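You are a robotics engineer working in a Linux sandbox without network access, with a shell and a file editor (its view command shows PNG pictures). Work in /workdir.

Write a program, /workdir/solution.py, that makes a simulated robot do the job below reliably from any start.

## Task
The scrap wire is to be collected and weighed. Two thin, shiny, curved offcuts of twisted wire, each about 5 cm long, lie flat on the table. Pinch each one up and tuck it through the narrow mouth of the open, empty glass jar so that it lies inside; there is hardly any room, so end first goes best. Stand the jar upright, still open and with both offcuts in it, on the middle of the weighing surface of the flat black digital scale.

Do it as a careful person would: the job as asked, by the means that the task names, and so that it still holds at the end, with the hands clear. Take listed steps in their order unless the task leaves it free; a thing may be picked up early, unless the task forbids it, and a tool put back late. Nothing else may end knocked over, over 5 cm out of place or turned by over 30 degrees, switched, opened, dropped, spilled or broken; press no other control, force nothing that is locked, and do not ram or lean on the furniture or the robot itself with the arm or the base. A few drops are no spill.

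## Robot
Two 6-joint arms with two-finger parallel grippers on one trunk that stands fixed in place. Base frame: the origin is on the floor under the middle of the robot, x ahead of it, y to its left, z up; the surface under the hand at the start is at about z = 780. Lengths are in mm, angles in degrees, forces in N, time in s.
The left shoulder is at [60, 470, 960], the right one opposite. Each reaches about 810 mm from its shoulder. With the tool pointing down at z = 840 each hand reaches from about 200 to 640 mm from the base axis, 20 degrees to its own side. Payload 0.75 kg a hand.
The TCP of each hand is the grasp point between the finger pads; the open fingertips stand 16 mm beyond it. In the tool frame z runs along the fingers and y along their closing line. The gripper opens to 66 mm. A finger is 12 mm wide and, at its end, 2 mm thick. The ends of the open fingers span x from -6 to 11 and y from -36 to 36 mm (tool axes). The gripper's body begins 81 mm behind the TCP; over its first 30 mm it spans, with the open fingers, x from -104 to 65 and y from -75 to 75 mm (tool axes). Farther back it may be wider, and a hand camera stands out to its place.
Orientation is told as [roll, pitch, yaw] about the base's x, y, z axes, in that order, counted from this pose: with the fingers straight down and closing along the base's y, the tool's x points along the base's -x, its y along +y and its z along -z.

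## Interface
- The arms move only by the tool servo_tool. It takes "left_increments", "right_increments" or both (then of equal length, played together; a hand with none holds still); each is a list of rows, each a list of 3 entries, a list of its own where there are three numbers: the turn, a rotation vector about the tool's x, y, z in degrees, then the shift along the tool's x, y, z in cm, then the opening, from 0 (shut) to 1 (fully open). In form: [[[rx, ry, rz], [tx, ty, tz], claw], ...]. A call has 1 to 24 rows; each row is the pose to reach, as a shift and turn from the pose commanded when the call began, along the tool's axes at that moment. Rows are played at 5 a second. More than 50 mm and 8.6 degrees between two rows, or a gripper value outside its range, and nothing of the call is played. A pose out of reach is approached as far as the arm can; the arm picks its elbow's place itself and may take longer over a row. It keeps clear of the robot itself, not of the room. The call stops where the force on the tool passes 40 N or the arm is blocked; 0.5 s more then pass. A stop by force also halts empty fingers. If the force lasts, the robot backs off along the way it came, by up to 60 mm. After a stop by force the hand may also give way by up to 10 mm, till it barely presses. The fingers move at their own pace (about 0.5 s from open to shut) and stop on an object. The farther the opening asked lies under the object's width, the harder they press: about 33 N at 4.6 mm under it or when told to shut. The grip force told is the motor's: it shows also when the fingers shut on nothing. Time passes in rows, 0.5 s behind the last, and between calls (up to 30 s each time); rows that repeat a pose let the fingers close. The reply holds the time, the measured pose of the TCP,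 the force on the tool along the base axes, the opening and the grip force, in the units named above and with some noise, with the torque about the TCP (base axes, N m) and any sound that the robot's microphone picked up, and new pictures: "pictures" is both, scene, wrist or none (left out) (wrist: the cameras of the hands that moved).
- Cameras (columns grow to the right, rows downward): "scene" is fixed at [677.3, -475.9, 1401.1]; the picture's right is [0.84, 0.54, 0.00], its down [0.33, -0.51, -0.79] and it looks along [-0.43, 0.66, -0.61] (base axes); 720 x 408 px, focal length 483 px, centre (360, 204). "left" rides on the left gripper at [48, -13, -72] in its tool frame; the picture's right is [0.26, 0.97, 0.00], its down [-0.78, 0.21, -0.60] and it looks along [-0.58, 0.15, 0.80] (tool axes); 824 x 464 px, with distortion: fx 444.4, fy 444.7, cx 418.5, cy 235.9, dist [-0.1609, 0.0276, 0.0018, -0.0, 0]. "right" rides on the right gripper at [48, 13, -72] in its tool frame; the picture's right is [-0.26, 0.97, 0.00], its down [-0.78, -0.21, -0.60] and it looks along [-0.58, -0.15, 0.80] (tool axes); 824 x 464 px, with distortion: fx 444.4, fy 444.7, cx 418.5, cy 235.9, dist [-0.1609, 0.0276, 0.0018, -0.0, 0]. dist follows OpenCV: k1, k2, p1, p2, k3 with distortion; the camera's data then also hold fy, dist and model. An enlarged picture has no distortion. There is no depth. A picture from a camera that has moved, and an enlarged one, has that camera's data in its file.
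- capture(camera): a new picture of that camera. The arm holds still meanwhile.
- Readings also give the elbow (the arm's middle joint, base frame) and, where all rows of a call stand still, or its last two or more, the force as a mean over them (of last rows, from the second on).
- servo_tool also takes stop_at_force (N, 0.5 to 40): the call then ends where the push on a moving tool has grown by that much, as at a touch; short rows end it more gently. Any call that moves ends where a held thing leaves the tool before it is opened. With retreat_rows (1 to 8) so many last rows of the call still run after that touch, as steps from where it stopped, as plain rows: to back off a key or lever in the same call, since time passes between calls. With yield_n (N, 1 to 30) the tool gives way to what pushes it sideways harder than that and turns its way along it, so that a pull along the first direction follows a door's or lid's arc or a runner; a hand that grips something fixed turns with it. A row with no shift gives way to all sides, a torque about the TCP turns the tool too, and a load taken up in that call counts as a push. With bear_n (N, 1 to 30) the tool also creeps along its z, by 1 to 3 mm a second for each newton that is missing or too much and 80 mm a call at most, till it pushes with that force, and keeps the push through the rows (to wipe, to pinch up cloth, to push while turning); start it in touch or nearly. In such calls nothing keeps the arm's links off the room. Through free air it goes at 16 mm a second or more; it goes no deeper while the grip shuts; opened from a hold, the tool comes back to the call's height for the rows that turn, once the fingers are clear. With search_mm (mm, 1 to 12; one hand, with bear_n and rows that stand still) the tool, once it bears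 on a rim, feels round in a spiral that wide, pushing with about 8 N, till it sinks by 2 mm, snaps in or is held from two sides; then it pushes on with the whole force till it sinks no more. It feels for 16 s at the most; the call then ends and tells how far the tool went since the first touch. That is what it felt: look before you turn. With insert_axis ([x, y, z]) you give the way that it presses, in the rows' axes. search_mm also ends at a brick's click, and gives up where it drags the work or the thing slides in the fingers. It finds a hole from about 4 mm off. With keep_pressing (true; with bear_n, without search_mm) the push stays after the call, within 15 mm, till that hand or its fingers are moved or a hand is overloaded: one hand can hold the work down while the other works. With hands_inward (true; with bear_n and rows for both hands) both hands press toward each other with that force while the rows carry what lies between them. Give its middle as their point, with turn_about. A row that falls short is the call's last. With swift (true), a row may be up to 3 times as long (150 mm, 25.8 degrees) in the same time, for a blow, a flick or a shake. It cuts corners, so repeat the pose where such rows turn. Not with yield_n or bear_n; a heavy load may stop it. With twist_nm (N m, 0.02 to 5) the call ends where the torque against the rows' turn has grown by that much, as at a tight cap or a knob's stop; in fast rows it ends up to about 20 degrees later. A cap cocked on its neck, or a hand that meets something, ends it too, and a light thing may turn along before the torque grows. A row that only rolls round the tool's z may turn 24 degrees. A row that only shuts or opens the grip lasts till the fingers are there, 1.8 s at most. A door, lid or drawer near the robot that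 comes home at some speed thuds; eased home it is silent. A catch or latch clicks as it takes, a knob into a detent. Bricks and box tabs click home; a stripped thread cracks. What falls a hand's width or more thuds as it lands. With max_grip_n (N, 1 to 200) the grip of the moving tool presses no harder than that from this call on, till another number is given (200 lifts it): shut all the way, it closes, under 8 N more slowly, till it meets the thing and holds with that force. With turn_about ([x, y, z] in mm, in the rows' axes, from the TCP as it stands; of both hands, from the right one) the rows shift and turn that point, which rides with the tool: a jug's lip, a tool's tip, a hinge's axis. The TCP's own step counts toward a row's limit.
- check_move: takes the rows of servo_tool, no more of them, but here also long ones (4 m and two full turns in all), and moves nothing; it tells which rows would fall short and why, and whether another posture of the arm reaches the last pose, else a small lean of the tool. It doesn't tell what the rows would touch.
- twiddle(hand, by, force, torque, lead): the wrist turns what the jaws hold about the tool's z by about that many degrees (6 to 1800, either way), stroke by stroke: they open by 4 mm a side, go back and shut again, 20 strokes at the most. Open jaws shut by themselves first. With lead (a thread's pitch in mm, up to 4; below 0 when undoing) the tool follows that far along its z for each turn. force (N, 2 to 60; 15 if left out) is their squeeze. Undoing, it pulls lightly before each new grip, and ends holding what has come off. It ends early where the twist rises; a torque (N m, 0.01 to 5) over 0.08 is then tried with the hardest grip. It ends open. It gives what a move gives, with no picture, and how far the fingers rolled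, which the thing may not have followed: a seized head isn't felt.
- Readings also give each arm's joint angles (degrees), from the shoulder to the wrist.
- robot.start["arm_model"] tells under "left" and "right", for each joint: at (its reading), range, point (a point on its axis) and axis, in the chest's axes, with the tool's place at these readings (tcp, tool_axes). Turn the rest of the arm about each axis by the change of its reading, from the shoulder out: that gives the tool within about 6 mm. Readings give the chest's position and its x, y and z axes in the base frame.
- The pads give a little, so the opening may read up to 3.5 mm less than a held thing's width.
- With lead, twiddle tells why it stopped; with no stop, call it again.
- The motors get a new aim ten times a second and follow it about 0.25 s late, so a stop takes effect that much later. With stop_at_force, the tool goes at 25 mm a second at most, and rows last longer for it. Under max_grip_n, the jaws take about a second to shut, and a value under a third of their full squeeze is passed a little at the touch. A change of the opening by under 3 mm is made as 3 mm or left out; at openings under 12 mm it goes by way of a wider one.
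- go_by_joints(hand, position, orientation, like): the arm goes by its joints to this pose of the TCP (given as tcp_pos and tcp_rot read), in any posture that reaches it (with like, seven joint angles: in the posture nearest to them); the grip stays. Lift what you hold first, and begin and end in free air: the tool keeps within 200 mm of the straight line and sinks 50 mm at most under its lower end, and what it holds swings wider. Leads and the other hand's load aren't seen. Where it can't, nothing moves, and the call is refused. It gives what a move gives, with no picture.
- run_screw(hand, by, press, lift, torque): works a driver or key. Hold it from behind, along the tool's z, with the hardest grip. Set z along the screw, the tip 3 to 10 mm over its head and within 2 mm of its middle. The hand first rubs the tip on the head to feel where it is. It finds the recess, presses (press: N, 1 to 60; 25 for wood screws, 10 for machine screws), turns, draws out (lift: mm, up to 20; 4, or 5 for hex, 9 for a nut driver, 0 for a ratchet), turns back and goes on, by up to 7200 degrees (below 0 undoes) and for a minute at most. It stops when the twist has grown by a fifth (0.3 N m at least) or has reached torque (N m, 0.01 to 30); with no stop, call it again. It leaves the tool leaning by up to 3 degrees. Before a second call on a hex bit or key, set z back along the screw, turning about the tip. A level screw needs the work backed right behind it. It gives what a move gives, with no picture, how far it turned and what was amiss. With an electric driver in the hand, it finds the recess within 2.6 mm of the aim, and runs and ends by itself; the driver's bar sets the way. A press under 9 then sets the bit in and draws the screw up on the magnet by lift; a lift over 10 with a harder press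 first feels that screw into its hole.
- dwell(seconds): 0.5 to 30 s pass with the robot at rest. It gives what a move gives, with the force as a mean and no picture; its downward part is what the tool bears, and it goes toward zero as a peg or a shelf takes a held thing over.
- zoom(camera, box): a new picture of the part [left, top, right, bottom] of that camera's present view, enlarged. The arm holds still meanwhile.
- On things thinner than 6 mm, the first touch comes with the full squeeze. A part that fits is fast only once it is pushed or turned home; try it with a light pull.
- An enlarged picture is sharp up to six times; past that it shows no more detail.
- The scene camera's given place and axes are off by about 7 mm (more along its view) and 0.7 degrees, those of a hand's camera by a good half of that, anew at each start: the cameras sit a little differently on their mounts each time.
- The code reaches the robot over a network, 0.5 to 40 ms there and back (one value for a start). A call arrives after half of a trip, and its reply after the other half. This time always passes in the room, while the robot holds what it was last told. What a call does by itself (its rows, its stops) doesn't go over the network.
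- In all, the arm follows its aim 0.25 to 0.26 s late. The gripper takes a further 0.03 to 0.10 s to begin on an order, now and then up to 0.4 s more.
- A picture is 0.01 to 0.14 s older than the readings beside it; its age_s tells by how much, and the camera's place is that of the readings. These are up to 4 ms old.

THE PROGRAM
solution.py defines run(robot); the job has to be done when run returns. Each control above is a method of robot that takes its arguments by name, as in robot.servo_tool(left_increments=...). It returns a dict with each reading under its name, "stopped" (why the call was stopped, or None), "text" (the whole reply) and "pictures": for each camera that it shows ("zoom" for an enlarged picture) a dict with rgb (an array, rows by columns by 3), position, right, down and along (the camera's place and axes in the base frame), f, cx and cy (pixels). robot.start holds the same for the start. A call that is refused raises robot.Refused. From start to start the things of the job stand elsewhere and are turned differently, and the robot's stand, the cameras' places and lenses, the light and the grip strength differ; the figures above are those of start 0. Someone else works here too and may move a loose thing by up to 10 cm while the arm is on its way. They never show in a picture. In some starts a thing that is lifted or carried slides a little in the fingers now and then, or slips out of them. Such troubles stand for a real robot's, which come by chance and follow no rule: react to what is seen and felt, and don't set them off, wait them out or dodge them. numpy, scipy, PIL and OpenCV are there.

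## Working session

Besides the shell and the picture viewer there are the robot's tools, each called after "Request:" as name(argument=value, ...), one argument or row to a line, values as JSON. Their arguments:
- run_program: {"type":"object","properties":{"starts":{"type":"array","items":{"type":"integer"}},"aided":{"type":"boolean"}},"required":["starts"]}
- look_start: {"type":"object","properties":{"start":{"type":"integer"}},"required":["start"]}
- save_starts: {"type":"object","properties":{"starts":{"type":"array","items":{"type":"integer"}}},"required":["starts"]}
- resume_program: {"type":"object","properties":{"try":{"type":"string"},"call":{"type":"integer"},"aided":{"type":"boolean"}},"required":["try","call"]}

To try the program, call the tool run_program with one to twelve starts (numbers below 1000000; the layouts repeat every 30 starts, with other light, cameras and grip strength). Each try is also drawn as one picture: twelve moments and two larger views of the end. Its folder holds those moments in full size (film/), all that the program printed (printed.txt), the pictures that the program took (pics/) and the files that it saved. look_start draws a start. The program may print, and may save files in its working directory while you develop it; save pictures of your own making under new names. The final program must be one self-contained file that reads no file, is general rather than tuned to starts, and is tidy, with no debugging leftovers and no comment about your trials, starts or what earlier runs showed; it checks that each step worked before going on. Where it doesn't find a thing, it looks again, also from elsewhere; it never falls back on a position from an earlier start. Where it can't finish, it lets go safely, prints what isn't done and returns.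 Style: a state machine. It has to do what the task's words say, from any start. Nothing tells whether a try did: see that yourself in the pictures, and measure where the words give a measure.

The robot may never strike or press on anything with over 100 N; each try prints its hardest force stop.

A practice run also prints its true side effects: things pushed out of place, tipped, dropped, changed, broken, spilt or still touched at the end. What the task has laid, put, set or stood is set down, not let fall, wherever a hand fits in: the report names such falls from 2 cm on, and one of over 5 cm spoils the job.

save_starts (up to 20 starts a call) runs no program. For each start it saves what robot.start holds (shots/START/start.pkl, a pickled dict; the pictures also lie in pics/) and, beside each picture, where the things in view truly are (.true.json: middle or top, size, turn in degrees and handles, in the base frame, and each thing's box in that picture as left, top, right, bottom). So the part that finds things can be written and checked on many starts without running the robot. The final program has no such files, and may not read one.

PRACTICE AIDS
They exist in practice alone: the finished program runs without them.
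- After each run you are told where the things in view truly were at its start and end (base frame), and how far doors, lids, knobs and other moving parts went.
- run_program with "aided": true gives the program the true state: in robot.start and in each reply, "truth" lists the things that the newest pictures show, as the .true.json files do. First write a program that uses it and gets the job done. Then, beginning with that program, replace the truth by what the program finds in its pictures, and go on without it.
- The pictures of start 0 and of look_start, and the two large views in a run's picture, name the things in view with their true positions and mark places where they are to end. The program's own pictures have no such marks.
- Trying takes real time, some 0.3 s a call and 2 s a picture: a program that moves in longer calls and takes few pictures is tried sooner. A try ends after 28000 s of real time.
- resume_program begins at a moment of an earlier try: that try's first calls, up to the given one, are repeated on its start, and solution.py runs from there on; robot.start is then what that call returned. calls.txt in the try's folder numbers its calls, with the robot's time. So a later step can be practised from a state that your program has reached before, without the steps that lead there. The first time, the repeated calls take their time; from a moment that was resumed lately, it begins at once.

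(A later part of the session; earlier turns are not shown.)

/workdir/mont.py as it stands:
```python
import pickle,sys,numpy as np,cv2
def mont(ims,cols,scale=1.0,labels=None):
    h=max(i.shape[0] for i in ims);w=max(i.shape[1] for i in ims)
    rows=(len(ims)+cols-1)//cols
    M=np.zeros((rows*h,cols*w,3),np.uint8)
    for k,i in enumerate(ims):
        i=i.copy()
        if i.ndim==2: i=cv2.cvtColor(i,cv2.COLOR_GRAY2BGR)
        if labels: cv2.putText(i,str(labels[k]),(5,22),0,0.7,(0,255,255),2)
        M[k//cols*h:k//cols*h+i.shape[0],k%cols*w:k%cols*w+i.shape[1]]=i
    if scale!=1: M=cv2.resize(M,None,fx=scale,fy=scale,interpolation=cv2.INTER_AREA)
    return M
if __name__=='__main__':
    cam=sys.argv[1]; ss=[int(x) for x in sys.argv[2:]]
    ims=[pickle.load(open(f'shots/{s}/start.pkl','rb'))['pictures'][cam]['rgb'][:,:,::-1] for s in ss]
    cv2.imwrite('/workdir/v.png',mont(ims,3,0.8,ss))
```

Request:
run_program(
  starts=[156,157,158,159,160,161,162,163,164,165,166,167],
)

```text
start 156: the program ran to its end; ended at 203 s after 110 calls; force stops 0; side effects: none; picture: runs/029_start156/film.png
truly, at the start (base frame, mm): twisted copper offcut middle [435.0, -139.0, 781.0], turned 169.0 degrees; empty bead jar middle [371.0, 101.0, 826.0], turned 100.0 degrees; twisted brass offcut middle [290.0, 57.0, 781.0], turned -1.0 degrees; bead scale pan top [438.0, 300.0, 798.0], turned -90.0 degrees; bead scale tare button middle [334.0, 245.0, 799.0], slid to -0.0 (shut 0.0, open 2.0); lid of the empty bead jar middle [320.0, -50.0, 787.0], turned -90.0 degrees; bead scale middle [420.0, 300.0, 789.0], turned -90.0 degrees; coiler crank middle [605.0, 362.0, 899.0], turned to 0.0 degrees (shut 0.0, open 360.0); tree pendant in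 its resin mould middle [605.0, 5.0, 786.0], turned -90.0 degrees; pliers middle [671.0, 82.0, 788.0], turned 0.0 degrees; bead dish middle [700.0, 250.0, 806.0], turned -90.0 degrees
truly, at the end (base frame, mm): twisted copper offcut middle [434.0, 284.0, 803.0], turned 161.0 degrees; empty bead jar middle [438.0, 296.0, 844.0], turned 126.0 degrees; twisted brass offcut middle [433.0, 297.0, 805.0], turned -110.0 degrees; bead scale pan top [438.0, 300.0, 798.0], turned -90.0 degrees; coiler crank middle [605.0, 362.0, 899.0], turned to 0.0 degrees (shut 0.0, open 360.0); bead scale middle [420.0, 300.0, 789.0], turned -90.0 degrees; flat copper tree middle [608.0, -461.0, 821.0], turned -90.0 degrees; trailing bead plant middle [603.0, -347.0, 837.0], turned -90.0 degrees; bead scale tare button middle [334.0, 245.0, 799.0], slid to -0.0 (shut 0.0, open 2.0); little copper tree middle [611.0, -553.0, 820.0], turned -90.0 degrees; small bead plant middle [592.0, -635.0, 815.0], turned -90.0 degrees; coiler reel middle [678.0, 450.0, 820.0], turned to 0.0 degrees (shut 0.0, open 360.0); lime bead wisteria middle [712.0, -494.0, 850.0], turned -90.0 degrees; mixed chip tree middle [710.0, -367.0, 843.0], turned -90.0 degrees; bronze bead tree middle [698.0, -587.0, 820.0], turned -90.0 degrees; black chip tree middle [676.0, -687.0, 838.0], turned -90.0 degrees
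truly, parts that move: bead scale tare button slides from 0 (shut) to 2 (open) mm: -0 at the start, -0 to -0 on the way, -0 at the end; coiler crank turns from 0 (shut) to 360 (open) degrees: 0 at the start, 0 to 0 on the way, 0 at the end; coiler reel turns from 0 (shut) to 360 (open) degrees: 0 at the start, 0 to 0 on the way, 0 at the end

start 157: the program ran to its end; ended at 528 s after 286 calls; force stops 0; side effects: none; picture: runs/029_start157/film.png
truly, at the start (base frame, mm): twisted copper offcut middle [330.0, -12.0, 781.0], turned 58.0 degrees; empty bead jar middle [406.0, 14.0, 826.0], turned 165.0 degrees; twisted brass offcut middle [496.0, -43.0, 781.0], turned -93.0 degrees; bead scale pan top [438.0, 250.0, 798.0], turned -90.0 degrees; bead scale tare button middle [334.0, 195.0, 799.0], slid to -0.0 (shut 0.0, open 2.0); lid of the empty bead jar middle [320.0, -100.0, 787.0], turned -90.0 degrees; bead scale middle [420.0, 250.0, 789.0], turned -90.0 degrees; coiler crank middle [605.0, 312.0, 899.0], turned to 0.0 degrees (shut 0.0, open 360.0); tree pendant in its resin mould middle [605.0, -45.0, 786.0], turned -90.0 degrees
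truly, at the end (base frame, mm): twisted copper offcut middle [434.0, 249.0, 803.0], turned -163.0 degrees; empty bead jar middle [437.0, 248.0, 844.0], turned -179.0 degrees; twisted brass offcut middle [442.0, 246.0, 805.0], turned 77.0 degrees; bead scale pan top [438.0, 250.0, 798.0], turned -90.0 degrees; coiler crank middle [605.0, 312.0, 899.0], turned to 0.0 degrees (shut 0.0, open 360.0); trailing bead plant middle [603.0, -397.0, 837.0], turned -90.0 degrees; flat copper tree middle [608.0, -511.0, 821.0], turned -90.0 degrees; bead scale middle [420.0, 250.0, 789.0], turned -90.0 degrees; little copper tree middle [611.0, -604.0, 820.0], turned -90.0 degrees; bead scale tare button middle [334.0, 195.0, 799.0], slid to -0.0 (shut 0.0, open 2.0); coiler reel middle [678.0, 400.0, 820.0], turned to 0.0 degrees (shut 0.0, open 360.0); mixed chip tree middle [710.0, -417.0, 843.0], turned -90.0 degrees; small bead plant middle [592.0, -686.0, 815.0], turned -90.0 degrees; lime bead wisteria middle [712.0, -544.0, 850.0], turned -90.0 degrees; dusting brush middle [605.0, 680.0, 788.0], turned -90.0 degrees; lacy copper tree middle [651.0, -289.0, 846.0], turned -90.0 degrees
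truly, parts that move: bead scale tare button slides from 0 (shut) to 2 (open) mm: -0 at the start, -0 to -0 on the way, -0 at the end; coiler crank turns from 0 (shut) to 360 (open) degrees: 0 at the start, 0 to 0 on the way, 0 at the end; coiler reel turns from 0 (shut) to 360 (open) degrees: 0 at the start, 0 to 0 on the way, 0 at the end; turntable switch slides from 0 (shut) to 16 (open) mm: 0 at the start, 0 to 0 on the way, 0 at the end
Trouble in AIM: stopped in row 13 (right hand): the held thing left the tool; the commanded pose is now the measured one

start 158: the program ran to its end; ended at 214 s after 114 calls; force stops 0; side effects: none; picture: runs/029_start158/film.png
truly, at the start (base frame, mm): twisted copper offcut middle [493.0, -30.0, 781.0], turned -109.0 degrees; empty bead jar middle [330.0, 68.0, 826.0], turned -66.0 degrees; twisted brass offcut middle [410.0, -64.0, 781.0], turned 45.0 degrees; bead scale pan top [438.0, 250.0, 798.0], turned -90.0 degrees; lid of the empty bead jar middle [320.0, -100.0, 787.0], turned -90.0 degrees; bead scale tare button middle [334.0, 195.0, 799.0], slid to -0.0 (shut 0.0, open 2.0); bead scale middle [420.0, 250.0, 789.0], turned -90.0 degrees; coiler crank middle [605.0, 312.0, 899.0], turned to 0.0 degrees (shut 0.0, open 360.0)
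truly, at the end (base frame, mm): twisted copper offcut middle [445.0, 249.0, 805.0], turned 69.0 degrees; empty bead jar middle [440.0, 248.0, 844.0], turned -37.0 degrees; twisted brass offcut middle [442.0, 246.0, 803.0], turned -75.0 degrees; bead scale pan top [438.0, 250.0, 798.0], turned -90.0 degrees; trailing bead plant middle [603.0, -397.0, 837.0], turned -90.0 degrees; flat copper tree middle [608.0, -511.0, 821.0], turned -90.0 degrees; bead scale middle [420.0, 250.0, 789.0], turned -90.0 degrees; little copper tree middle [611.0, -604.0, 820.0], turned -90.0 degrees; bead scale tare button middle [334.0, 195.0, 799.0], slid to -0.0 (shut 0.0, open 2.0); mixed chip tree middle [710.0, -417.0, 843.0], turned -90.0 degrees; small bead plant middle [592.0, -686.0, 815.0], turned -90.0 degrees; lime bead wisteria middle [712.0, -544.0, 850.0], turned -90.0 degrees; lacy copper tree middle [651.0, -289.0, 846.0], turned -90.0 degrees
truly, parts that move: bead scale tare button slides from 0 (shut) to 2 (open) mm: -0 at the start, -0 to -0 on the way, -0 at the end; coiler crank turns from 0 (shut) to 360 (open) degrees: 0 at the start, 0 to 0 on the way, 0 at the end; coiler reel turns from 0 (shut) to 360 (open) degrees: 0 at the start, 0 to 0 on the way, 0 at the end; turntable switch slides from 0 (shut) to 16 (open) mm: 0 at the start, 0 to 0 on the way, 0 at the end

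start 159: the program ran to its end; ended at 385 s after 202 calls; force stops 0; side effects: none; picture: runs/029_start159/film.png
truly, at the start (base frame, mm): twisted copper offcut middle [539.0, 30.0, 781.0], turned 134.0 degrees; empty bead jar middle [457.0, 102.0, 826.0], turned 149.0 degrees; twisted brass offcut middle [578.0, -49.0, 781.0], turned -80.0 degrees; bead scale pan top [488.0, 250.0, 798.0], turned -90.0 degrees; lid of the empty bead jar middle [370.0, -100.0, 787.0], turned -90.0 degrees; bead scale tare button middle [384.0, 195.0, 799.0], slid to -0.0 (shut 0.0, open 2.0); bead scale middle [470.0, 250.0, 789.0], turned -90.0 degrees; coiler crank middle [655.0, 312.0, 899.0], turned to 0.0 degrees (shut 0.0, open 360.0)
truly, at the end (base frame, mm): twisted copper offcut middle [488.0, 249.0, 805.0], turned 42.0 degrees; empty bead jar middle [491.0, 247.0, 844.0], turned 163.0 degrees; twisted brass offcut middle [492.0, 249.0, 803.0], turned 96.0 degrees; bead scale pan top [488.0, 250.0, 798.0], turned -90.0 degrees; coiler crank middle [655.0, 312.0, 899.0], turned to 0.0 degrees (shut 0.0, open 360.0); bead scale middle [470.0, 250.0, 789.0], turned -90.0 degrees; trailing bead plant middle [653.0, -397.0, 837.0], turned -90.0 degrees; flat copper tree middle [658.0, -511.0, 821.0], turned -90.0 degrees; bead scale tare button middle [384.0, 195.0, 799.0], slid to -0.0 (shut 0.0, open 2.0); little copper tree middle [661.0, -604.0, 820.0], turned -90.0 degrees; small bead plant middle [642.0, -686.0, 815.0], turned -90.0 degrees; coiler reel middle [728.0, 400.0, 820.0], turned to 0.0 degrees (shut 0.0, open 360.0)
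truly, parts that move: bead scale tare button slides from 0 (shut) to 2 (open) mm: -0 at the start, -0 to -0 on the way, -0 at the end; coiler crank turns from 0 (shut) to 360 (open) degrees: 0 at the start, 0 to 0 on the way, 0 at the end; coiler reel turns from 0 (shut) to 360 (open) degrees: 0 at the start, 0 to 0 on the way, 0 at the end; turntable switch slides from 0 (shut) to 16 (open) mm: 0 at the start, 0 to 0 on the way, 0 at the end

start 160: the program ran to its end; ended at 194 s after 109 calls; force stops 0; side effects: none; picture: runs/029_start160/film.png
truly, at the start (base frame, mm): twisted copper offcut middle [401.0, -121.0, 781.0], turned 1.0 degrees; empty bead jar middle [404.0, 90.0, 826.0], turned -19.0 degrees; twisted brass offcut middle [319.0, 93.0, 781.0], turned -52.0 degrees; bead scale pan top [438.0, 300.0, 798.0], turned -90.0 degrees; lid of the empty bead jar middle [320.0, -50.0, 787.0], turned -90.0 degrees; bead scale tare button middle [334.0, 245.0, 799.0], slid to -0.0 (shut 0.0, open 2.0); bead scale middle [420.0, 300.0, 789.0], turned -90.0 degrees; coiler crank middle [605.0, 362.0, 899.0], turned to 0.0 degrees (shut 0.0, open 360.0); tree pendant in its resin mould middle [605.0, 5.0, 786.0], turned -90.0 degrees
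truly, at the end (base frame, mm): twisted copper offcut middle [438.0, 295.0, 803.0], turned -148.0 degrees; empty bead jar middle [438.0, 300.0, 844.0], turned 4.0 degrees; twisted brass offcut middle [435.0, 301.0, 805.0], turned -168.0 degrees; bead scale pan top [438.0, 300.0, 798.0], turned -90.0 degrees; coiler crank middle [605.0, 362.0, 899.0], turned to 0.0 degrees (shut 0.0, open 360.0); bead scale middle [420.0, 300.0, 789.0], turned -90.0 degrees; flat copper tree middle [608.0, -461.0, 821.0], turned -90.0 degrees; bead scale tare button middle [334.0, 245.0, 799.0], slid to -0.0 (shut 0.0, open 2.0); trailing bead plant middle [603.0, -347.0, 837.0], turned -90.0 degrees; little copper tree middle [611.0, -554.0, 820.0], turned -90.0 degrees; small bead plant middle [592.0, -636.0, 815.0], turned -90.0 degrees; coiler reel middle [678.0, 450.0, 820.0], turned to 0.0 degrees (shut 0.0, open 360.0); lime bead wisteria middle [712.0, -494.0, 850.0], turned -90.0 degrees; mixed chip tree middle [710.0, -367.0, 843.0], turned -90.0 degrees; bronze bead tree middle [698.0, -587.0, 820.0], turned -90.0 degrees; black chip tree middle [676.0, -687.0, 838.0], turned -90.0 degrees
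truly, parts that move: bead scale tare button slides from 0 (shut) to 2 (open) mm: -0 at the start, -0 to -0 on the way, -0 at the end; coiler crank turns from 0 (shut) to 360 (open) degrees: 0 at the start, 0 to 0 on the way, 0 at the end; coiler reel turns from 0 (shut) to 360 (open) degrees: 0 at the start, 0 to 0 on the way, 0 at the end

start 161: the program ran to its end; ended at 230 s after 137 calls; force stops 0; side effects: none; picture: runs/029_start161/film.png
truly, at the start (base frame, mm): twisted copper offcut middle [391.0, -186.0, 781.0], turned 145.0 degrees; empty bead jar middle [388.0, 3.0, 826.0], turned 118.0 degrees; twisted brass offcut middle [393.0, -109.0, 781.0], turned 144.0 degrees; bead scale pan top [438.0, 200.0, 798.0], turned -90.0 degrees; bead scale tare button middle [334.0, 145.0, 799.0], slid to -0.0 (shut 0.0, open 2.0); lid of the empty bead jar middle [320.0, -150.0, 787.0], turned -90.0 degrees; bead scale middle [420.0, 200.0, 789.0], turned -90.0 degrees; coiler crank middle [605.0, 262.0, 899.0], turned to 0.0 degrees (shut 0.0, open 360.0); tree pendant in its resin mould middle [605.0, -95.0, 786.0], turned -90.0 degrees; pliers middle [671.0, -18.0, 788.0], turned 0.0 degrees; lacy copper tree middle [651.0, -339.0, 846.0], turned -90.0 degrees
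truly, at the end (base frame, mm): twisted copper offcut middle [433.0, 201.0, 803.0], turned -157.0 degrees; empty bead jar middle [436.0, 199.0, 844.0], turned 142.0 degrees; twisted brass offcut middle [453.0, 205.0, 803.0], turned -76.0 degrees; bead scale pan top [438.0, 200.0, 798.0], turned -90.0 degrees; trailing bead plant middle [603.0, -447.0, 837.0], turned -90.0 degrees; coiler crank middle [605.0, 262.0, 899.0], turned to 0.0 degrees (shut 0.0, open 360.0); flat copper tree middle [608.0, -561.0, 821.0], turned -90.0 degrees; bead scale middle [420.0, 200.0, 789.0], turned -90.0 degrees; mixed chip tree middle [710.0, -467.0, 843.0], turned -90.0 degrees; lacy copper tree middle [651.0, -339.0, 846.0], turned -90.0 degrees; coiler reel middle [678.0, 350.0, 820.0], turned to 0.0 degrees (shut 0.0, open 360.0); little copper tree middle [611.0, -654.0, 820.0], turned -90.0 degrees; lime bead wisteria middle [712.0, -594.0, 850.0], turned -90.0 degrees; bead scale tare button middle [334.0, 145.0, 799.0], slid to -0.0 (shut 0.0, open 2.0); olive pebble tree middle [738.0, -366.0, 850.0], turned -90.0 degrees; lid of the empty bead jar middle [320.0, -150.0, 787.0], turned -90.0 degrees
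truly, parts that move: bead scale tare button slides from 0 (shut) to 2 (open) mm: -0 at the start, -0 to -0 on the way, -0 at the end; coiler crank turns from 0 (shut) to 360 (open) degrees: 0 at the start, 0 to 0 on the way, 0 at the end; coiler reel turns from 0 (shut) to 360 (open) degrees: 0 at the start, 0 to 0 on the way, 0 at the end; turntable switch slides from 0 (shut) to 16 (open) mm: 0 at the start, 0 to 0 on the way, 0 at the end; turntable plate turns from 0 (shut) to 360 (open) degrees: 0 at the start, 0 to 0 on the way, 0 at the end

start 162: the program ran to its end; ended at 313 s after 169 calls; force stops 0; side effects: none; picture: runs/029_start162/film.png
truly, at the start (base frame, mm): twisted copper offcut middle [466.0, -165.0, 781.0], turned -137.0 degrees; empty bead jar middle [413.0, 91.0, 826.0], turned -169.0 degrees; twisted brass offcut middle [500.0, -59.0, 781.0], turned -100.0 degrees; bead scale pan top [438.0, 250.0, 798.0], turned -90.0 degrees; bead scale tare button middle [334.0, 195.0, 799.0], slid to -0.0 (shut 0.0, open 2.0); lid of the empty bead jar middle [320.0, -100.0, 787.0], turned -90.0 degrees; bead scale middle [420.0, 250.0, 789.0], turned -90.0 degrees; coiler crank middle [605.0, 312.0, 899.0], turned to 0.0 degrees (shut 0.0, open 360.0); bead dish middle [700.0, 200.0, 806.0], turned -90.0 degrees; tree pendant in its resin mould middle [605.0, -45.0, 786.0], turned -90.0 degrees; coiler reel middle [678.0, 400.0, 820.0], turned to 0.0 degrees (shut 0.0, open 360.0)
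truly, at the end (base frame, mm): twisted copper offcut middle [441.0, 251.0, 803.0], turned 100.0 degrees; empty bead jar middle [438.0, 247.0, 844.0], turned -152.0 degrees; twisted brass offcut middle [440.0, 245.0, 805.0], turned 22.0 degrees; bead scale pan top [438.0, 250.0, 798.0], turned -90.0 degrees; coiler crank middle [605.0, 312.0, 899.0], turned to 0.0 degrees (shut 0.0, open 360.0); trailing bead plant middle [603.0, -397.0, 837.0], turned -90.0 degrees; flat copper tree middle [608.0, -511.0, 821.0], turned -90.0 degrees; bead scale middle [420.0, 250.0, 789.0], turned -90.0 degrees; little copper tree middle [611.0, -604.0, 820.0], turned -90.0 degrees; bead scale tare button middle [334.0, 195.0, 799.0], slid to -0.0 (shut 0.0, open 2.0); coiler reel middle [678.0, 400.0, 820.0], turned to 0.0 degrees (shut 0.0, open 360.0); mixed chip tree middle [710.0, -417.0, 843.0], turned -90.0 degrees; small bead plant middle [592.0, -686.0, 815.0], turned -90.0 degrees; lime bead wisteria middle [712.0, -544.0, 850.0], turned -90.0 degrees; dusting brush middle [605.0, 680.0, 788.0], turned -90.0 degrees; lacy copper tree middle [651.0, -289.0, 846.0], turned -90.0 degrees
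truly, parts that move: bead scale tare button slides from 0 (shut) to 2 (open) mm: -0 at the start, -0 to -0 on the way, -0 at the end; coiler crank turns from 0 (shut) to 360 (open) degrees: 0 at the start, 0 to 0 on the way, 0 at the end; coiler reel turns from 0 (shut) to 360 (open) degrees: 0 at the start, 0 to 0 on the way, 0 at the end; turntable switch slides from 0 (shut) to 16 (open) mm: 0 at the start, 0 to 0 on the way, 0 at the end; turntable plate turns from 0 (shut) to 360 (open) degrees: 0 at the start, 0 to 0 on the way, 0 at the end

start 163: the program ran to its end; ended at 205 s after 113 calls; force stops 0; side effects: none; picture: runs/029_start163/film.png
truly, at the start (base frame, mm): twisted copper offcut middle [457.0, -65.0, 781.0], turned 105.0 degrees; empty bead jar middle [515.0, 81.0, 826.0], turned 127.0 degrees; twisted brass offcut middle [310.0, 66.0, 781.0], turned 50.0 degrees; bead scale pan top [438.0, 250.0, 798.0], turned -90.0 degrees; bead scale tare button middle [334.0, 195.0, 799.0], slid to -0.0 (shut 0.0, open 2.0); lid of the empty bead jar middle [320.0, -100.0, 787.0], turned -90.0 degrees; bead scale middle [420.0, 250.0, 789.0], turned -90.0 degrees; coiler crank middle [605.0, 312.0, 899.0], turned to 0.0 degrees (shut 0.0, open 360.0); tree pendant in its resin mould middle [605.0, -45.0, 786.0], turned -90.0 degrees; bead dish middle [700.0, 200.0, 806.0], turned -90.0 degrees; coiler reel middle [678.0, 400.0, 820.0], turned to 0.0 degrees (shut 0.0, open 360.0)
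truly, at the end (base frame, mm): twisted copper offcut middle [432.0, 247.0, 803.0], turned -111.0 degrees; empty bead jar middle [436.0, 245.0, 844.0], turned 139.0 degrees; twisted brass offcut middle [442.0, 242.0, 803.0], turned -99.0 degrees; bead scale pan top [438.0, 250.0, 798.0], turned -90.0 degrees; coiler crank middle [605.0, 312.0, 899.0], turned to 0.0 degrees (shut 0.0, open 360.0); trailing bead plant middle [603.0, -397.0, 837.0], turned -90.0 degrees; flat copper tree middle [608.0, -511.0, 821.0], turned -90.0 degrees; bead scale middle [420.0, 250.0, 789.0], turned -90.0 degrees; little copper tree middle [611.0, -603.0, 820.0], turned -90.0 degrees; bead scale tare button middle [334.0, 195.0, 799.0], slid to -0.0 (shut 0.0, open 2.0); coiler reel middle [678.0, 400.0, 820.0], turned to 0.0 degrees (shut 0.0, open 360.0); mixed chip tree middle [710.0, -417.0, 843.0], turned -90.0 degrees; small bead plant middle [592.0, -685.0, 815.0], turned -90.0 degrees; lime bead wisteria middle [712.0, -544.0, 850.0], turned -90.0 degrees; dusting brush middle [605.0, 680.0, 788.0], turned -90.0 degrees; turquoise sapling set in fresh resin middle [688.0, 569.0, 830.0], turned -90.0 degrees
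truly, parts that move: bead scale tare button slides from 0 (shut) to 2 (open) mm: -0 at the start, -0 to -0 on the way, -0 at the end; coiler crank turns from 0 (shut) to 360 (open) degrees: 0 at the start, 0 to 0 on the way, 0 at the end; coiler reel turns from 0 (shut) to 360 (open) degrees: 0 at the start, 0 to 0 on the way, 0 at the end; turntable switch slides from 0 (shut) to 16 (open) mm: 0 at the start, 0 to 0 on the way, 0 at the end

start 164: the program ran to its end; ended at 297 s after 164 calls; force stops 0; side effects: none; picture: runs/029_start164/film.png
truly, at the start (base frame, mm): twisted copper offcut middle [538.0, -7.0, 781.0], turned -19.0 degrees; empty bead jar middle [485.0, 116.0, 826.0], turned -88.0 degrees; twisted brass offcut middle [364.0, 133.0, 781.0], turned 5.0 degrees; bead scale pan top [488.0, 300.0, 798.0], turned -90.0 degrees; bead scale tare button middle [384.0, 245.0, 799.0], slid to -0.0 (shut 0.0, open 2.0); bead scale middle [470.0, 300.0, 789.0], turned -90.0 degrees; small bead plant middle [642.0, -635.0, 815.0], turned -90.0 degrees; coiler crank middle [655.0, 362.0, 899.0], turned to 0.0 degrees (shut 0.0, open 360.0); garnet chip tree middle [662.0, -741.0, 821.0], turned -90.0 degrees; little copper tree middle [661.0, -553.0, 820.0], turned -90.0 degrees; black chip tree middle [726.0, -687.0, 838.0], turned -90.0 degrees; flat copper tree middle [658.0, -461.0, 821.0], turned -90.0 degrees; amber chip tree middle [694.0, -819.0, 862.0], turned -90.0 degrees; bronze bead tree middle [748.0, -587.0, 820.0], turned -90.0 degrees; bead lavender pot middle [657.0, -877.0, 833.0], turned -90.0 degrees
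truly, at the end (base frame, mm): twisted copper offcut middle [480.0, 301.0, 803.0], turned -95.0 degrees; empty bead jar middle [487.0, 300.0, 844.0], turned -73.0 degrees; twisted brass offcut middle [494.0, 294.0, 803.0], turned -122.0 degrees; bead scale pan top [488.0, 300.0, 798.0], turned -90.0 degrees; coiler crank middle [655.0, 362.0, 899.0], turned to 0.0 degrees (shut 0.0, open 360.0); bead scale middle [470.0, 300.0, 789.0], turned -90.0 degrees; bead scale tare button middle [384.0, 245.0, 799.0], slid to -0.0 (shut 0.0, open 2.0); flat copper tree middle [658.0, -461.0, 821.0], turned -90.0 degrees; trailing bead plant middle [653.0, -347.0, 837.0], turned -90.0 degrees; little copper tree middle [661.0, -553.0, 820.0], turned -90.0 degrees; small bead plant middle [642.0, -635.0, 815.0], turned -90.0 degrees; coiler reel middle [728.0, 450.0, 820.0], turned to 0.0 degrees (shut 0.0, open 360.0)
truly, parts that move: bead scale tare button slides from 0 (shut) to 2 (open) mm: -0 at the start, -0 to -0 on the way, -0 at the end; coiler crank turns from 0 (shut) to 360 (open) degrees: 0 at the start, 0 to 0 on the way, 0 at the end; coiler reel turns from 0 (shut) to 360 (open) degrees: 0 at the start, 0 to 0 on the way, 0 at the end
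Trouble in CARRY: stopped in row 5 (left hand): the held thing left the tool; the commanded pose is now the measured one

start 165: the program ran to its end; ended at 210 s after 117 calls; force stops 0; side effects: none; picture: runs/029_start165/film.png
truly, at the start (base frame, mm): twisted copper offcut middle [535.0, 54.0, 781.0], turned -169.0 degrees; empty bead jar middle [435.0, 140.0, 826.0], turned -116.0 degrees; twisted brass offcut middle [418.0, -94.0, 781.0], turned -81.0 degrees; bead scale pan top [438.0, 300.0, 798.0], turned -90.0 degrees; bead scale tare button middle [334.0, 245.0, 799.0], slid to -0.0 (shut 0.0, open 2.0); lid of the empty bead jar middle [320.0, -50.0, 787.0], turned -90.0 degrees; bead scale middle [420.0, 300.0, 789.0], turned -90.0 degrees; coiler crank middle [605.0, 362.0, 899.0], turned to 0.0 degrees (shut 0.0, open 360.0); tree pendant in its resin mould middle [605.0, 5.0, 786.0], turned -90.0 degrees; bead dish middle [700.0, 250.0, 806.0], turned -90.0 degrees; pliers middle [671.0, 82.0, 788.0], turned 0.0 degrees
truly, at the end (base frame, mm): twisted copper offcut middle [447.0, 286.0, 805.0], turned 36.0 degrees; empty bead jar middle [438.0, 297.0, 844.0], turned -98.0 degrees; twisted brass offcut middle [444.0, 300.0, 803.0], turned 108.0 degrees; bead scale pan top [438.0, 300.0, 798.0], turned -90.0 degrees; coiler crank middle [605.0, 362.0, 899.0], turned to 0.0 degrees (shut 0.0, open 360.0); bead scale middle [420.0, 300.0, 789.0], turned -90.0 degrees; flat copper tree middle [608.0, -461.0, 821.0], turned -90.0 degrees; trailing bead plant middle [603.0, -347.0, 837.0], turned -90.0 degrees; bead scale tare button middle [334.0, 245.0, 799.0], slid to -0.0 (shut 0.0, open 2.0); little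 copper tree middle [611.0, -554.0, 820.0], turned -90.0 degrees; small bead plant middle [592.0, -636.0, 815.0], turned -90.0 degrees; coiler reel middle [678.0, 450.0, 820.0], turned to 0.0 degrees (shut 0.0, open 360.0); lime bead wisteria middle [712.0, -494.0, 850.0], turned -90.0 degrees; mixed chip tree middle [710.0, -367.0, 843.0], turned -90.0 degrees; bronze bead tree middle [698.0, -587.0, 820.0], turned -90.0 degrees; black chip tree middle [676.0, -687.0, 838.0], turned -90.0 degrees
truly, parts that move: bead scale tare button slides from 0 (shut) to 2 (open) mm: -0 at the start, -0 to -0 on the way, -0 at the end; coiler crank turns from 0 (shut) to 360 (open) degrees: 0 at the start, 0 to 0 on the way, 0 at the end; coiler reel turns from 0 (shut) to 360 (open) degrees: 0 at the start, 0 to 0 on the way, 0 at the end; turntable switch slides from 0 (shut) to 16 (open) mm: 0 at the start, 0 to 0 on the way, 0 at the end

start 166: the program ran to its end; ended at 212 s after 116 calls; force stops 0; side effects: none; picture: runs/029_start166/film.png
truly, at the start (base frame, mm): twisted copper offcut middle [402.0, -147.0, 781.0], turned 135.0 degrees; empty bead jar middle [475.0, -52.0, 826.0], turned -20.0 degrees; twisted brass offcut middle [364.0, 83.0, 781.0], turned -101.0 degrees; bead scale pan top [438.0, 250.0, 798.0], turned -90.0 degrees; lid of the empty bead jar middle [320.0, -100.0, 787.0], turned -90.0 degrees; bead scale tare button middle [334.0, 195.0, 799.0], slid to -0.0 (shut 0.0, open 2.0); bead scale middle [420.0, 250.0, 789.0], turned -90.0 degrees; coiler crank middle [605.0, 312.0, 899.0], turned to 0.0 degrees (shut 0.0, open 360.0); tree pendant in its resin mould middle [605.0, -45.0, 786.0], turned -90.0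 degrees
truly, at the end (base frame, mm): twisted copper offcut middle [441.0, 252.0, 805.0], turned -136.0 degrees; empty bead jar middle [440.0, 248.0, 844.0], turned 0.0 degrees; twisted brass offcut middle [435.0, 249.0, 803.0], turned -110.0 degrees; bead scale pan top [438.0, 250.0, 798.0], turned -90.0 degrees; coiler crank middle [605.0, 312.0, 899.0], turned to 0.0 degrees (shut 0.0, open 360.0); trailing bead plant middle [603.0, -397.0, 837.0], turned -90.0 degrees; flat copper tree middle [608.0, -511.0, 821.0], turned -90.0 degrees; bead scale middle [420.0, 250.0, 789.0], turned -90.0 degrees; little copper tree middle [611.0, -604.0, 820.0], turned -90.0 degrees; bead scale tare button middle [334.0, 195.0, 799.0], slid to -0.0 (shut 0.0, open 2.0); coiler reel middle [678.0, 400.0, 820.0], turned to 0.0 degrees (shut 0.0, open 360.0); mixed chip tree middle [710.0, -417.0, 843.0], turned -90.0 degrees; small bead plant middle [592.0, -686.0, 815.0], turned -90.0 degrees; lime bead wisteria middle [712.0, -544.0, 850.0], turned -90.0 degrees; dusting brush middle [605.0, 680.0, 788.0], turned -90.0 degrees; lacy copper tree middle [651.0, -289.0, 846.0], turned -90.0 degrees
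truly, parts that move: bead scale tare button slides from 0 (shut) to 2 (open) mm: -0 at the start, -0 to -0 on the way, -0 at the end; coiler crank turns from 0 (shut) to 360 (open) degrees: 0 at the start, 0 to 0 on the way, 0 at the end; coiler reel turns from 0 (shut) to 360 (open) degrees: 0 at the start, 0 to 0 on the way, 0 at the end; turntable switch slides from 0 (shut) to 16 (open) mm: 0 at the start, 0 to 0 on the way, 0 at the end

start 167: the program ran to its end; ended at 210 s after 114 calls; force stops 0; side effects: none; picture: runs/029_start167/film.png
truly, at the start (base frame, mm): twisted copper offcut middle [564.0, -54.0, 781.0], turned -85.0 degrees; empty bead jar middle [462.0, 130.0, 826.0], turned -35.0 degrees; twisted brass offcut middle [340.0, 74.0, 781.0], turned -81.0 degrees; bead scale pan top [488.0, 300.0, 798.0], turned -90.0 degrees; lid of the empty bead jar middle [370.0, -50.0, 787.0], turned -90.0 degrees; bead scale tare button middle [384.0, 245.0, 799.0], slid to -0.0 (shut 0.0, open 2.0); bead scale middle [470.0, 300.0, 789.0], turned -90.0 degrees; coiler crank middle [655.0, 362.0, 899.0], turned to 0.0 degrees (shut 0.0, open 360.0); coiler reel middle [728.0, 450.0, 820.0], turned to 0.0 degrees (shut 0.0, open 360.0)
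truly, at the end (base frame, mm): twisted copper offcut middle [495.0, 301.0, 803.0], turned -92.0 degrees; empty bead jar middle [490.0, 299.0, 844.0], turned -17.0 degrees; twisted brass offcut middle [484.0, 300.0, 803.0], turned 83.0 degrees; bead scale pan top [488.0, 300.0, 798.0], turned -90.0 degrees; coiler crank middle [655.0, 362.0, 899.0], turned to 0.0 degrees (shut 0.0, open 360.0); bead scale middle [470.0, 300.0, 789.0], turned -90.0 degrees; bead scale tare button middle [384.0, 245.0, 799.0], slid to -0.0 (shut 0.0, open 2.0); flat copper tree middle [658.0, -461.0, 821.0], turned -90.0 degrees; trailing bead plant middle [653.0, -347.0, 837.0], turned -90.0 degrees; little copper tree middle [661.0, -553.0, 820.0], turned -90.0 degrees; small bead plant middle [642.0, -635.0, 815.0], turned -90.0 degrees; coiler reel middle [728.0, 450.0, 820.0], turned to 0.0 degrees (shut 0.0, open 360.0)
truly, parts that move: bead scale tare button slides from 0 (shut) to 2 (open) mm: -0 at the start, -0 to -0 on the way, -0 at the end; coiler crank turns from 0 (shut) to 360 (open) degrees: 0 at the start, 0 to 0 on the way, 0 at the end; coiler reel turns from 0 (shut) to 360 (open) degrees: 0 at the start, 0 to 0 on the way, 0 at the end; turntable switch slides from 0 (shut) to 16 (open) mm: 0 at the start, 0 to 0 on the way, 0 at the end
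```

```bash
cd /workdir && md5sum solution.py runs/028_start144/solution.py runs/029_start167/solution.py && for d in runs/029_*; do echo $d $(ls $d/pics/*.png | wc -l) $(cat $d/printed.txt | cut -c1-90); done; python - <<'EOF'
import glob,cv2,numpy as np
from mont import mont
ims=[];L=[]
for d in sorted(glob.glob('runs/029_*')):
    f=sorted(glob.glob(d+'/pics/*.png'));ims.append(cv2.imread(f[-2]));L.append(d[-3:])
cv2.imwrite('v.png',mont(ims,4,0.5,L))
ims=[];L=[]
for s,idx in((161,range(20,38)),(164,(32,33,34,35,36,37))):
    f=sorted(glob.glob(f'runs/029_start{s}/pics/*.png'))
    for i in idx:ims.append(cv2.imread(f[i]));L.append(f'{s} '+f[i].split('/')[-1])
cv2.imwrite('v1.png',mont(ims,6,0.36,L))
EOF
for s in 157 159 162; do echo $s; awk '{printf "%s", substr($4,1,1)}' runs/029_start$s/calls.txt; echo; done;  for s in 147 153; do echo $s; sed -n '79,90p' runs/028_start$s/calls.txt | tr '\n' ';'; echo; done
```

```text
f12021832e181e3e39d79a26f7b0c9ff  solution.py
f12021832e181e3e39d79a26f7b0c9ff  runs/028_start144/solution.py
f12021832e181e3e39d79a26f7b0c9ff  runs/029_start167/solution.py
runs/029_start156 36
runs/029_start157 98 Trouble in AIM: stopped in row 13 (right hand): the held thing left the tool; the commande
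runs/029_start158 36
runs/029_start159 58
runs/029_start160 36
runs/029_start161 50
runs/029_start162 55
runs/029_start163 36
runs/029_start164 53 Trouble in CARRY: stopped in row 5 (left hand): the held thing left the tool; the commande
runs/029_start165 36
runs/029_start166 36
runs/029_start167 36
157
sgsgsscscscscscscscsgsscscscscscscscscscscscscsgscsgscscssssscsscsscssssgscsgscscssssscsssssssssgsscscscscscscscsgsscscscscscscscscsgscsgscscssssscsssssgsscscscscscscscsgsscscscscscscscsgscscscscscsscscscscscscscsgsscscscscscscscsgscsgsscscssssscscsscsscscsscssssgscscscsssssssssssscscs
159
sgsgsscscscscscscscsgsscscscscscscscsgscsgscsgscsgscscssssscsssssssssgsscscscscscscscsgsscscscscscscscscsgscscsgscscssssscsscsscsssssgscsscssssssssssssssscsscscssssscsscsscssssscscssscssssssssssssscscss
162
sgsgsscscscscscscscsgsscscscscscscscscscscsscscssssscsscsscsssssgscsgscscssssscsssssssssgsscscscscscscscsgsscscscscscscscscscscscssssscsscsscssssgscscscssssssssssssscscs
147
79 148.7 s servo_tool;80 148.7 s capture;81 155.8 s servo_tool;82 157.5 s servo_tool;83 158.3 s servo_tool;84 159.6 s servo_tool;85 160.7 s servo_tool;86 164.9 s servo_tool;87 165.6 s go_by_joints;88 171.0 s servo_tool;89 171.9 s servo_tool;90 171.9 s capture;
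153
79 146.6 s capture;80 152.6 s servo_tool;81 154.5 s servo_tool;82 155.3 s servo_tool;83 156.8 s servo_tool;84 158.0 s servo_tool;85 163.5 s servo_tool;86 164.3 s servo_tool;87 165.1 s go_by_joints;88 170.4 s servo_tool;89 172.4 s servo_tool;90 172.4 s capture;
```

View /workdir/v.png

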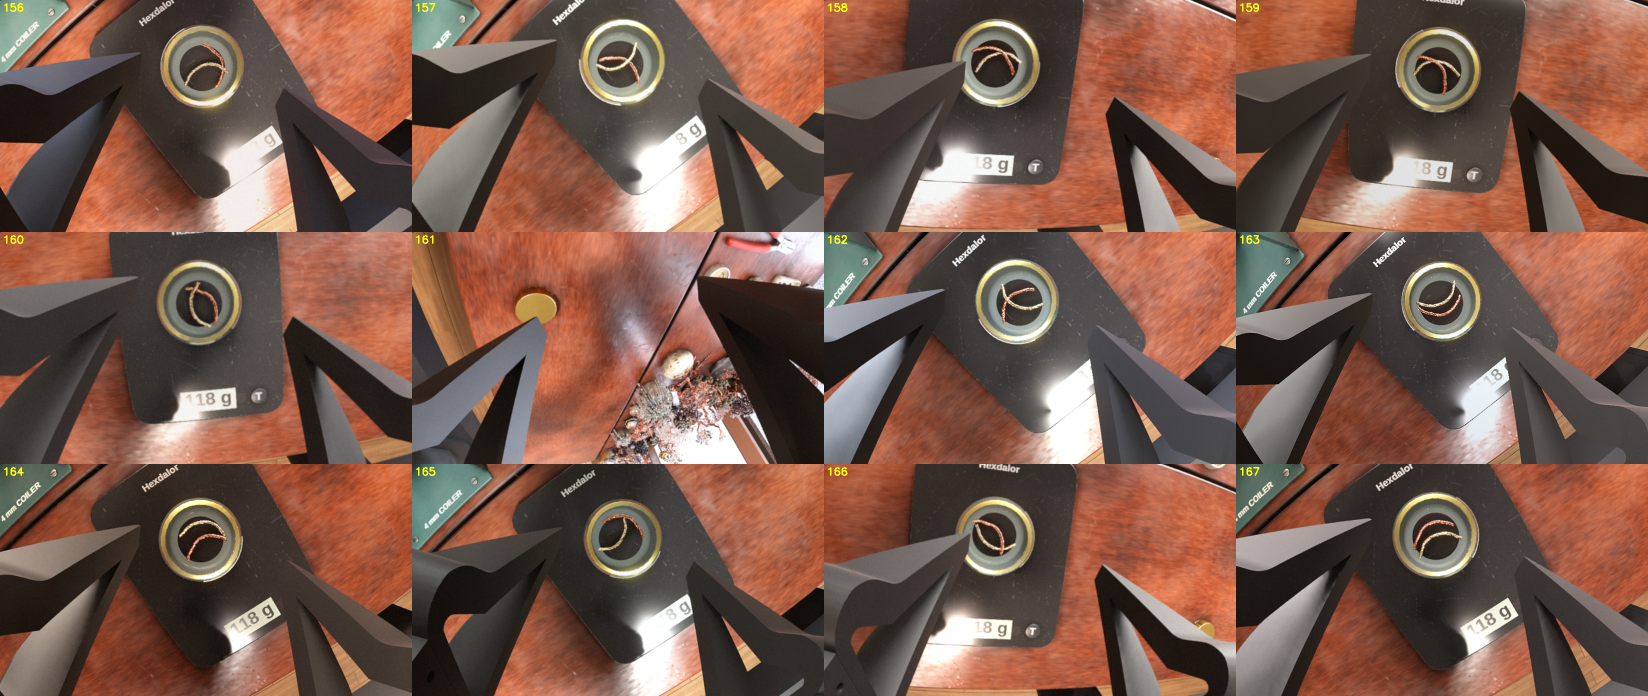

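View /workdir/v1.png

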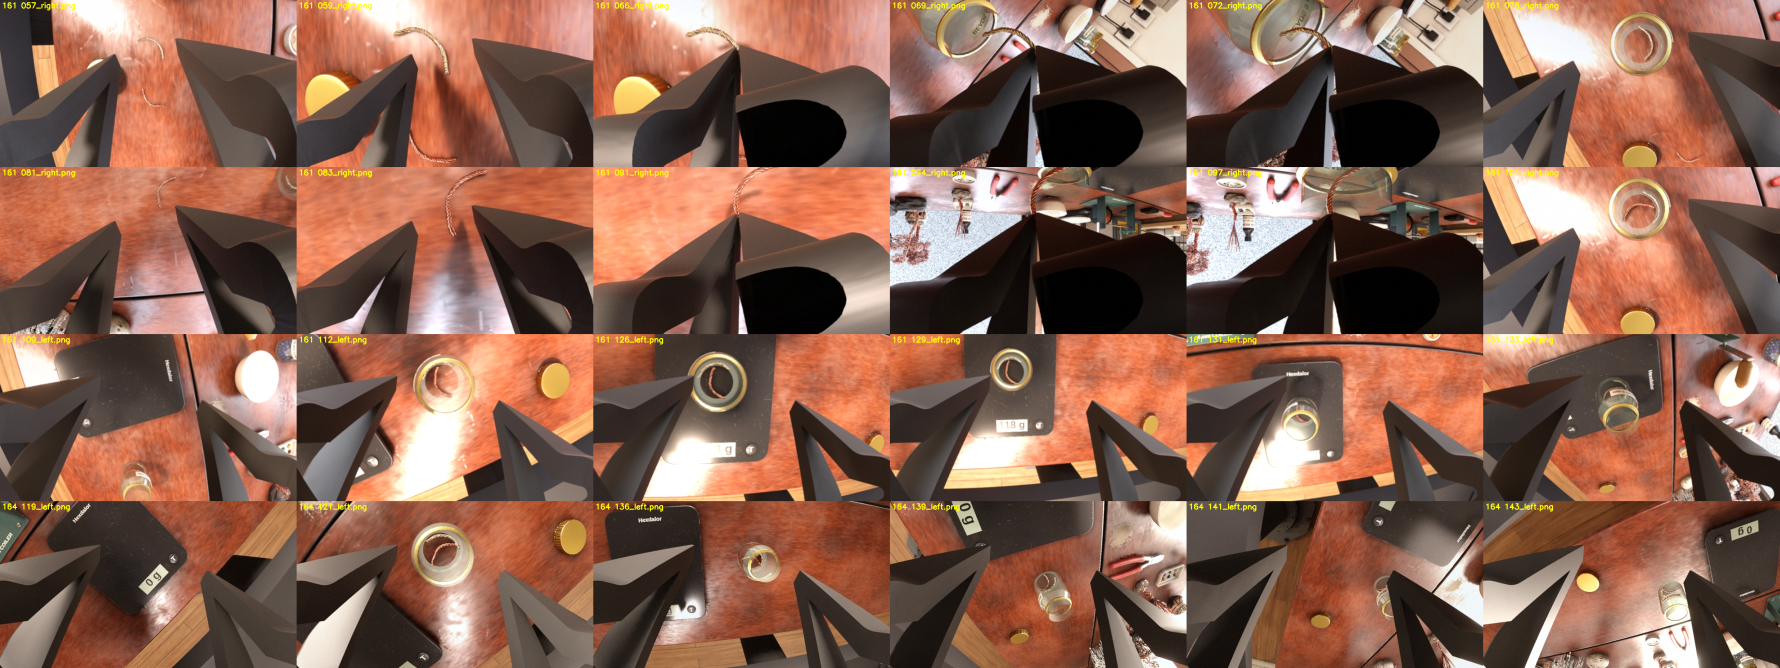

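```bash
cd /workdir && python - <<'EOF'
import glob,cv2
from mont import mont
f=sorted(glob.glob('runs/029_start157/pics/*.png'))
idx=[47,48,49,50,53,57,64,65,66,67,68,69,84,85,86,88,89,91]
cv2.imwrite('v.png',mont([cv2.imread(f[i]) for i in idx],6,0.36,[f'{i} '+f[i].split('/')[-1] for i in idx]))
EOF
```

```text
(no output)
```

View /workdir/v.png

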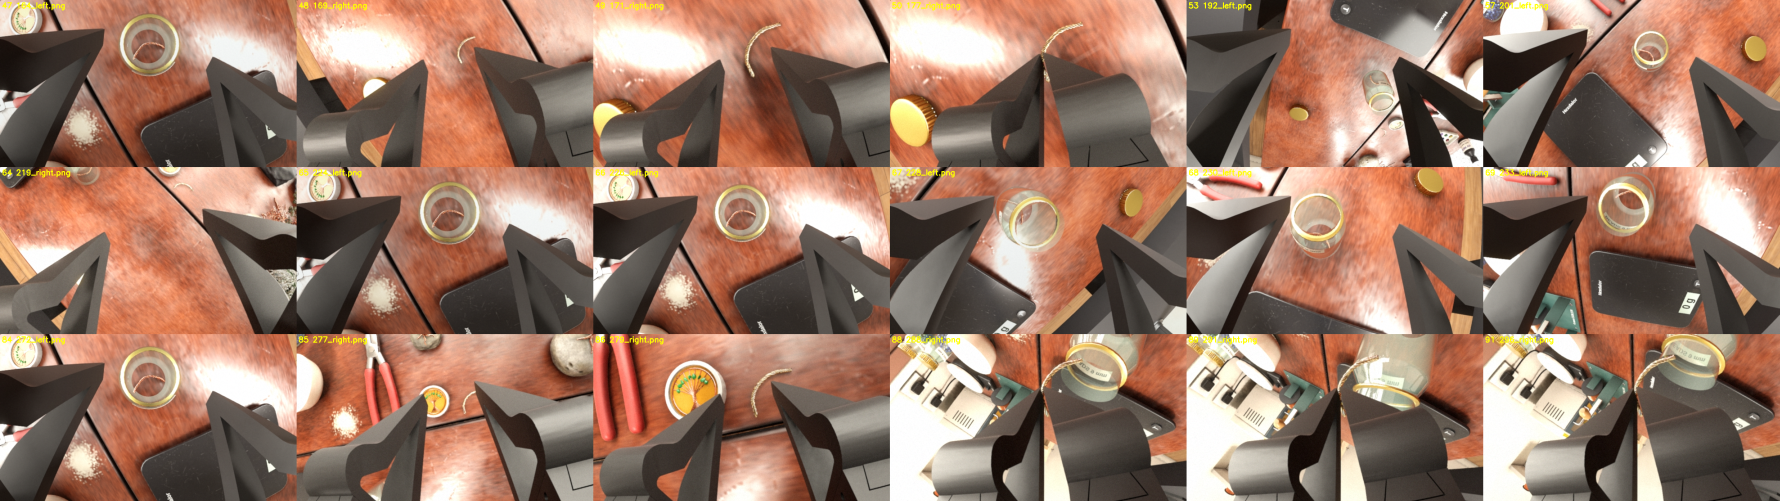

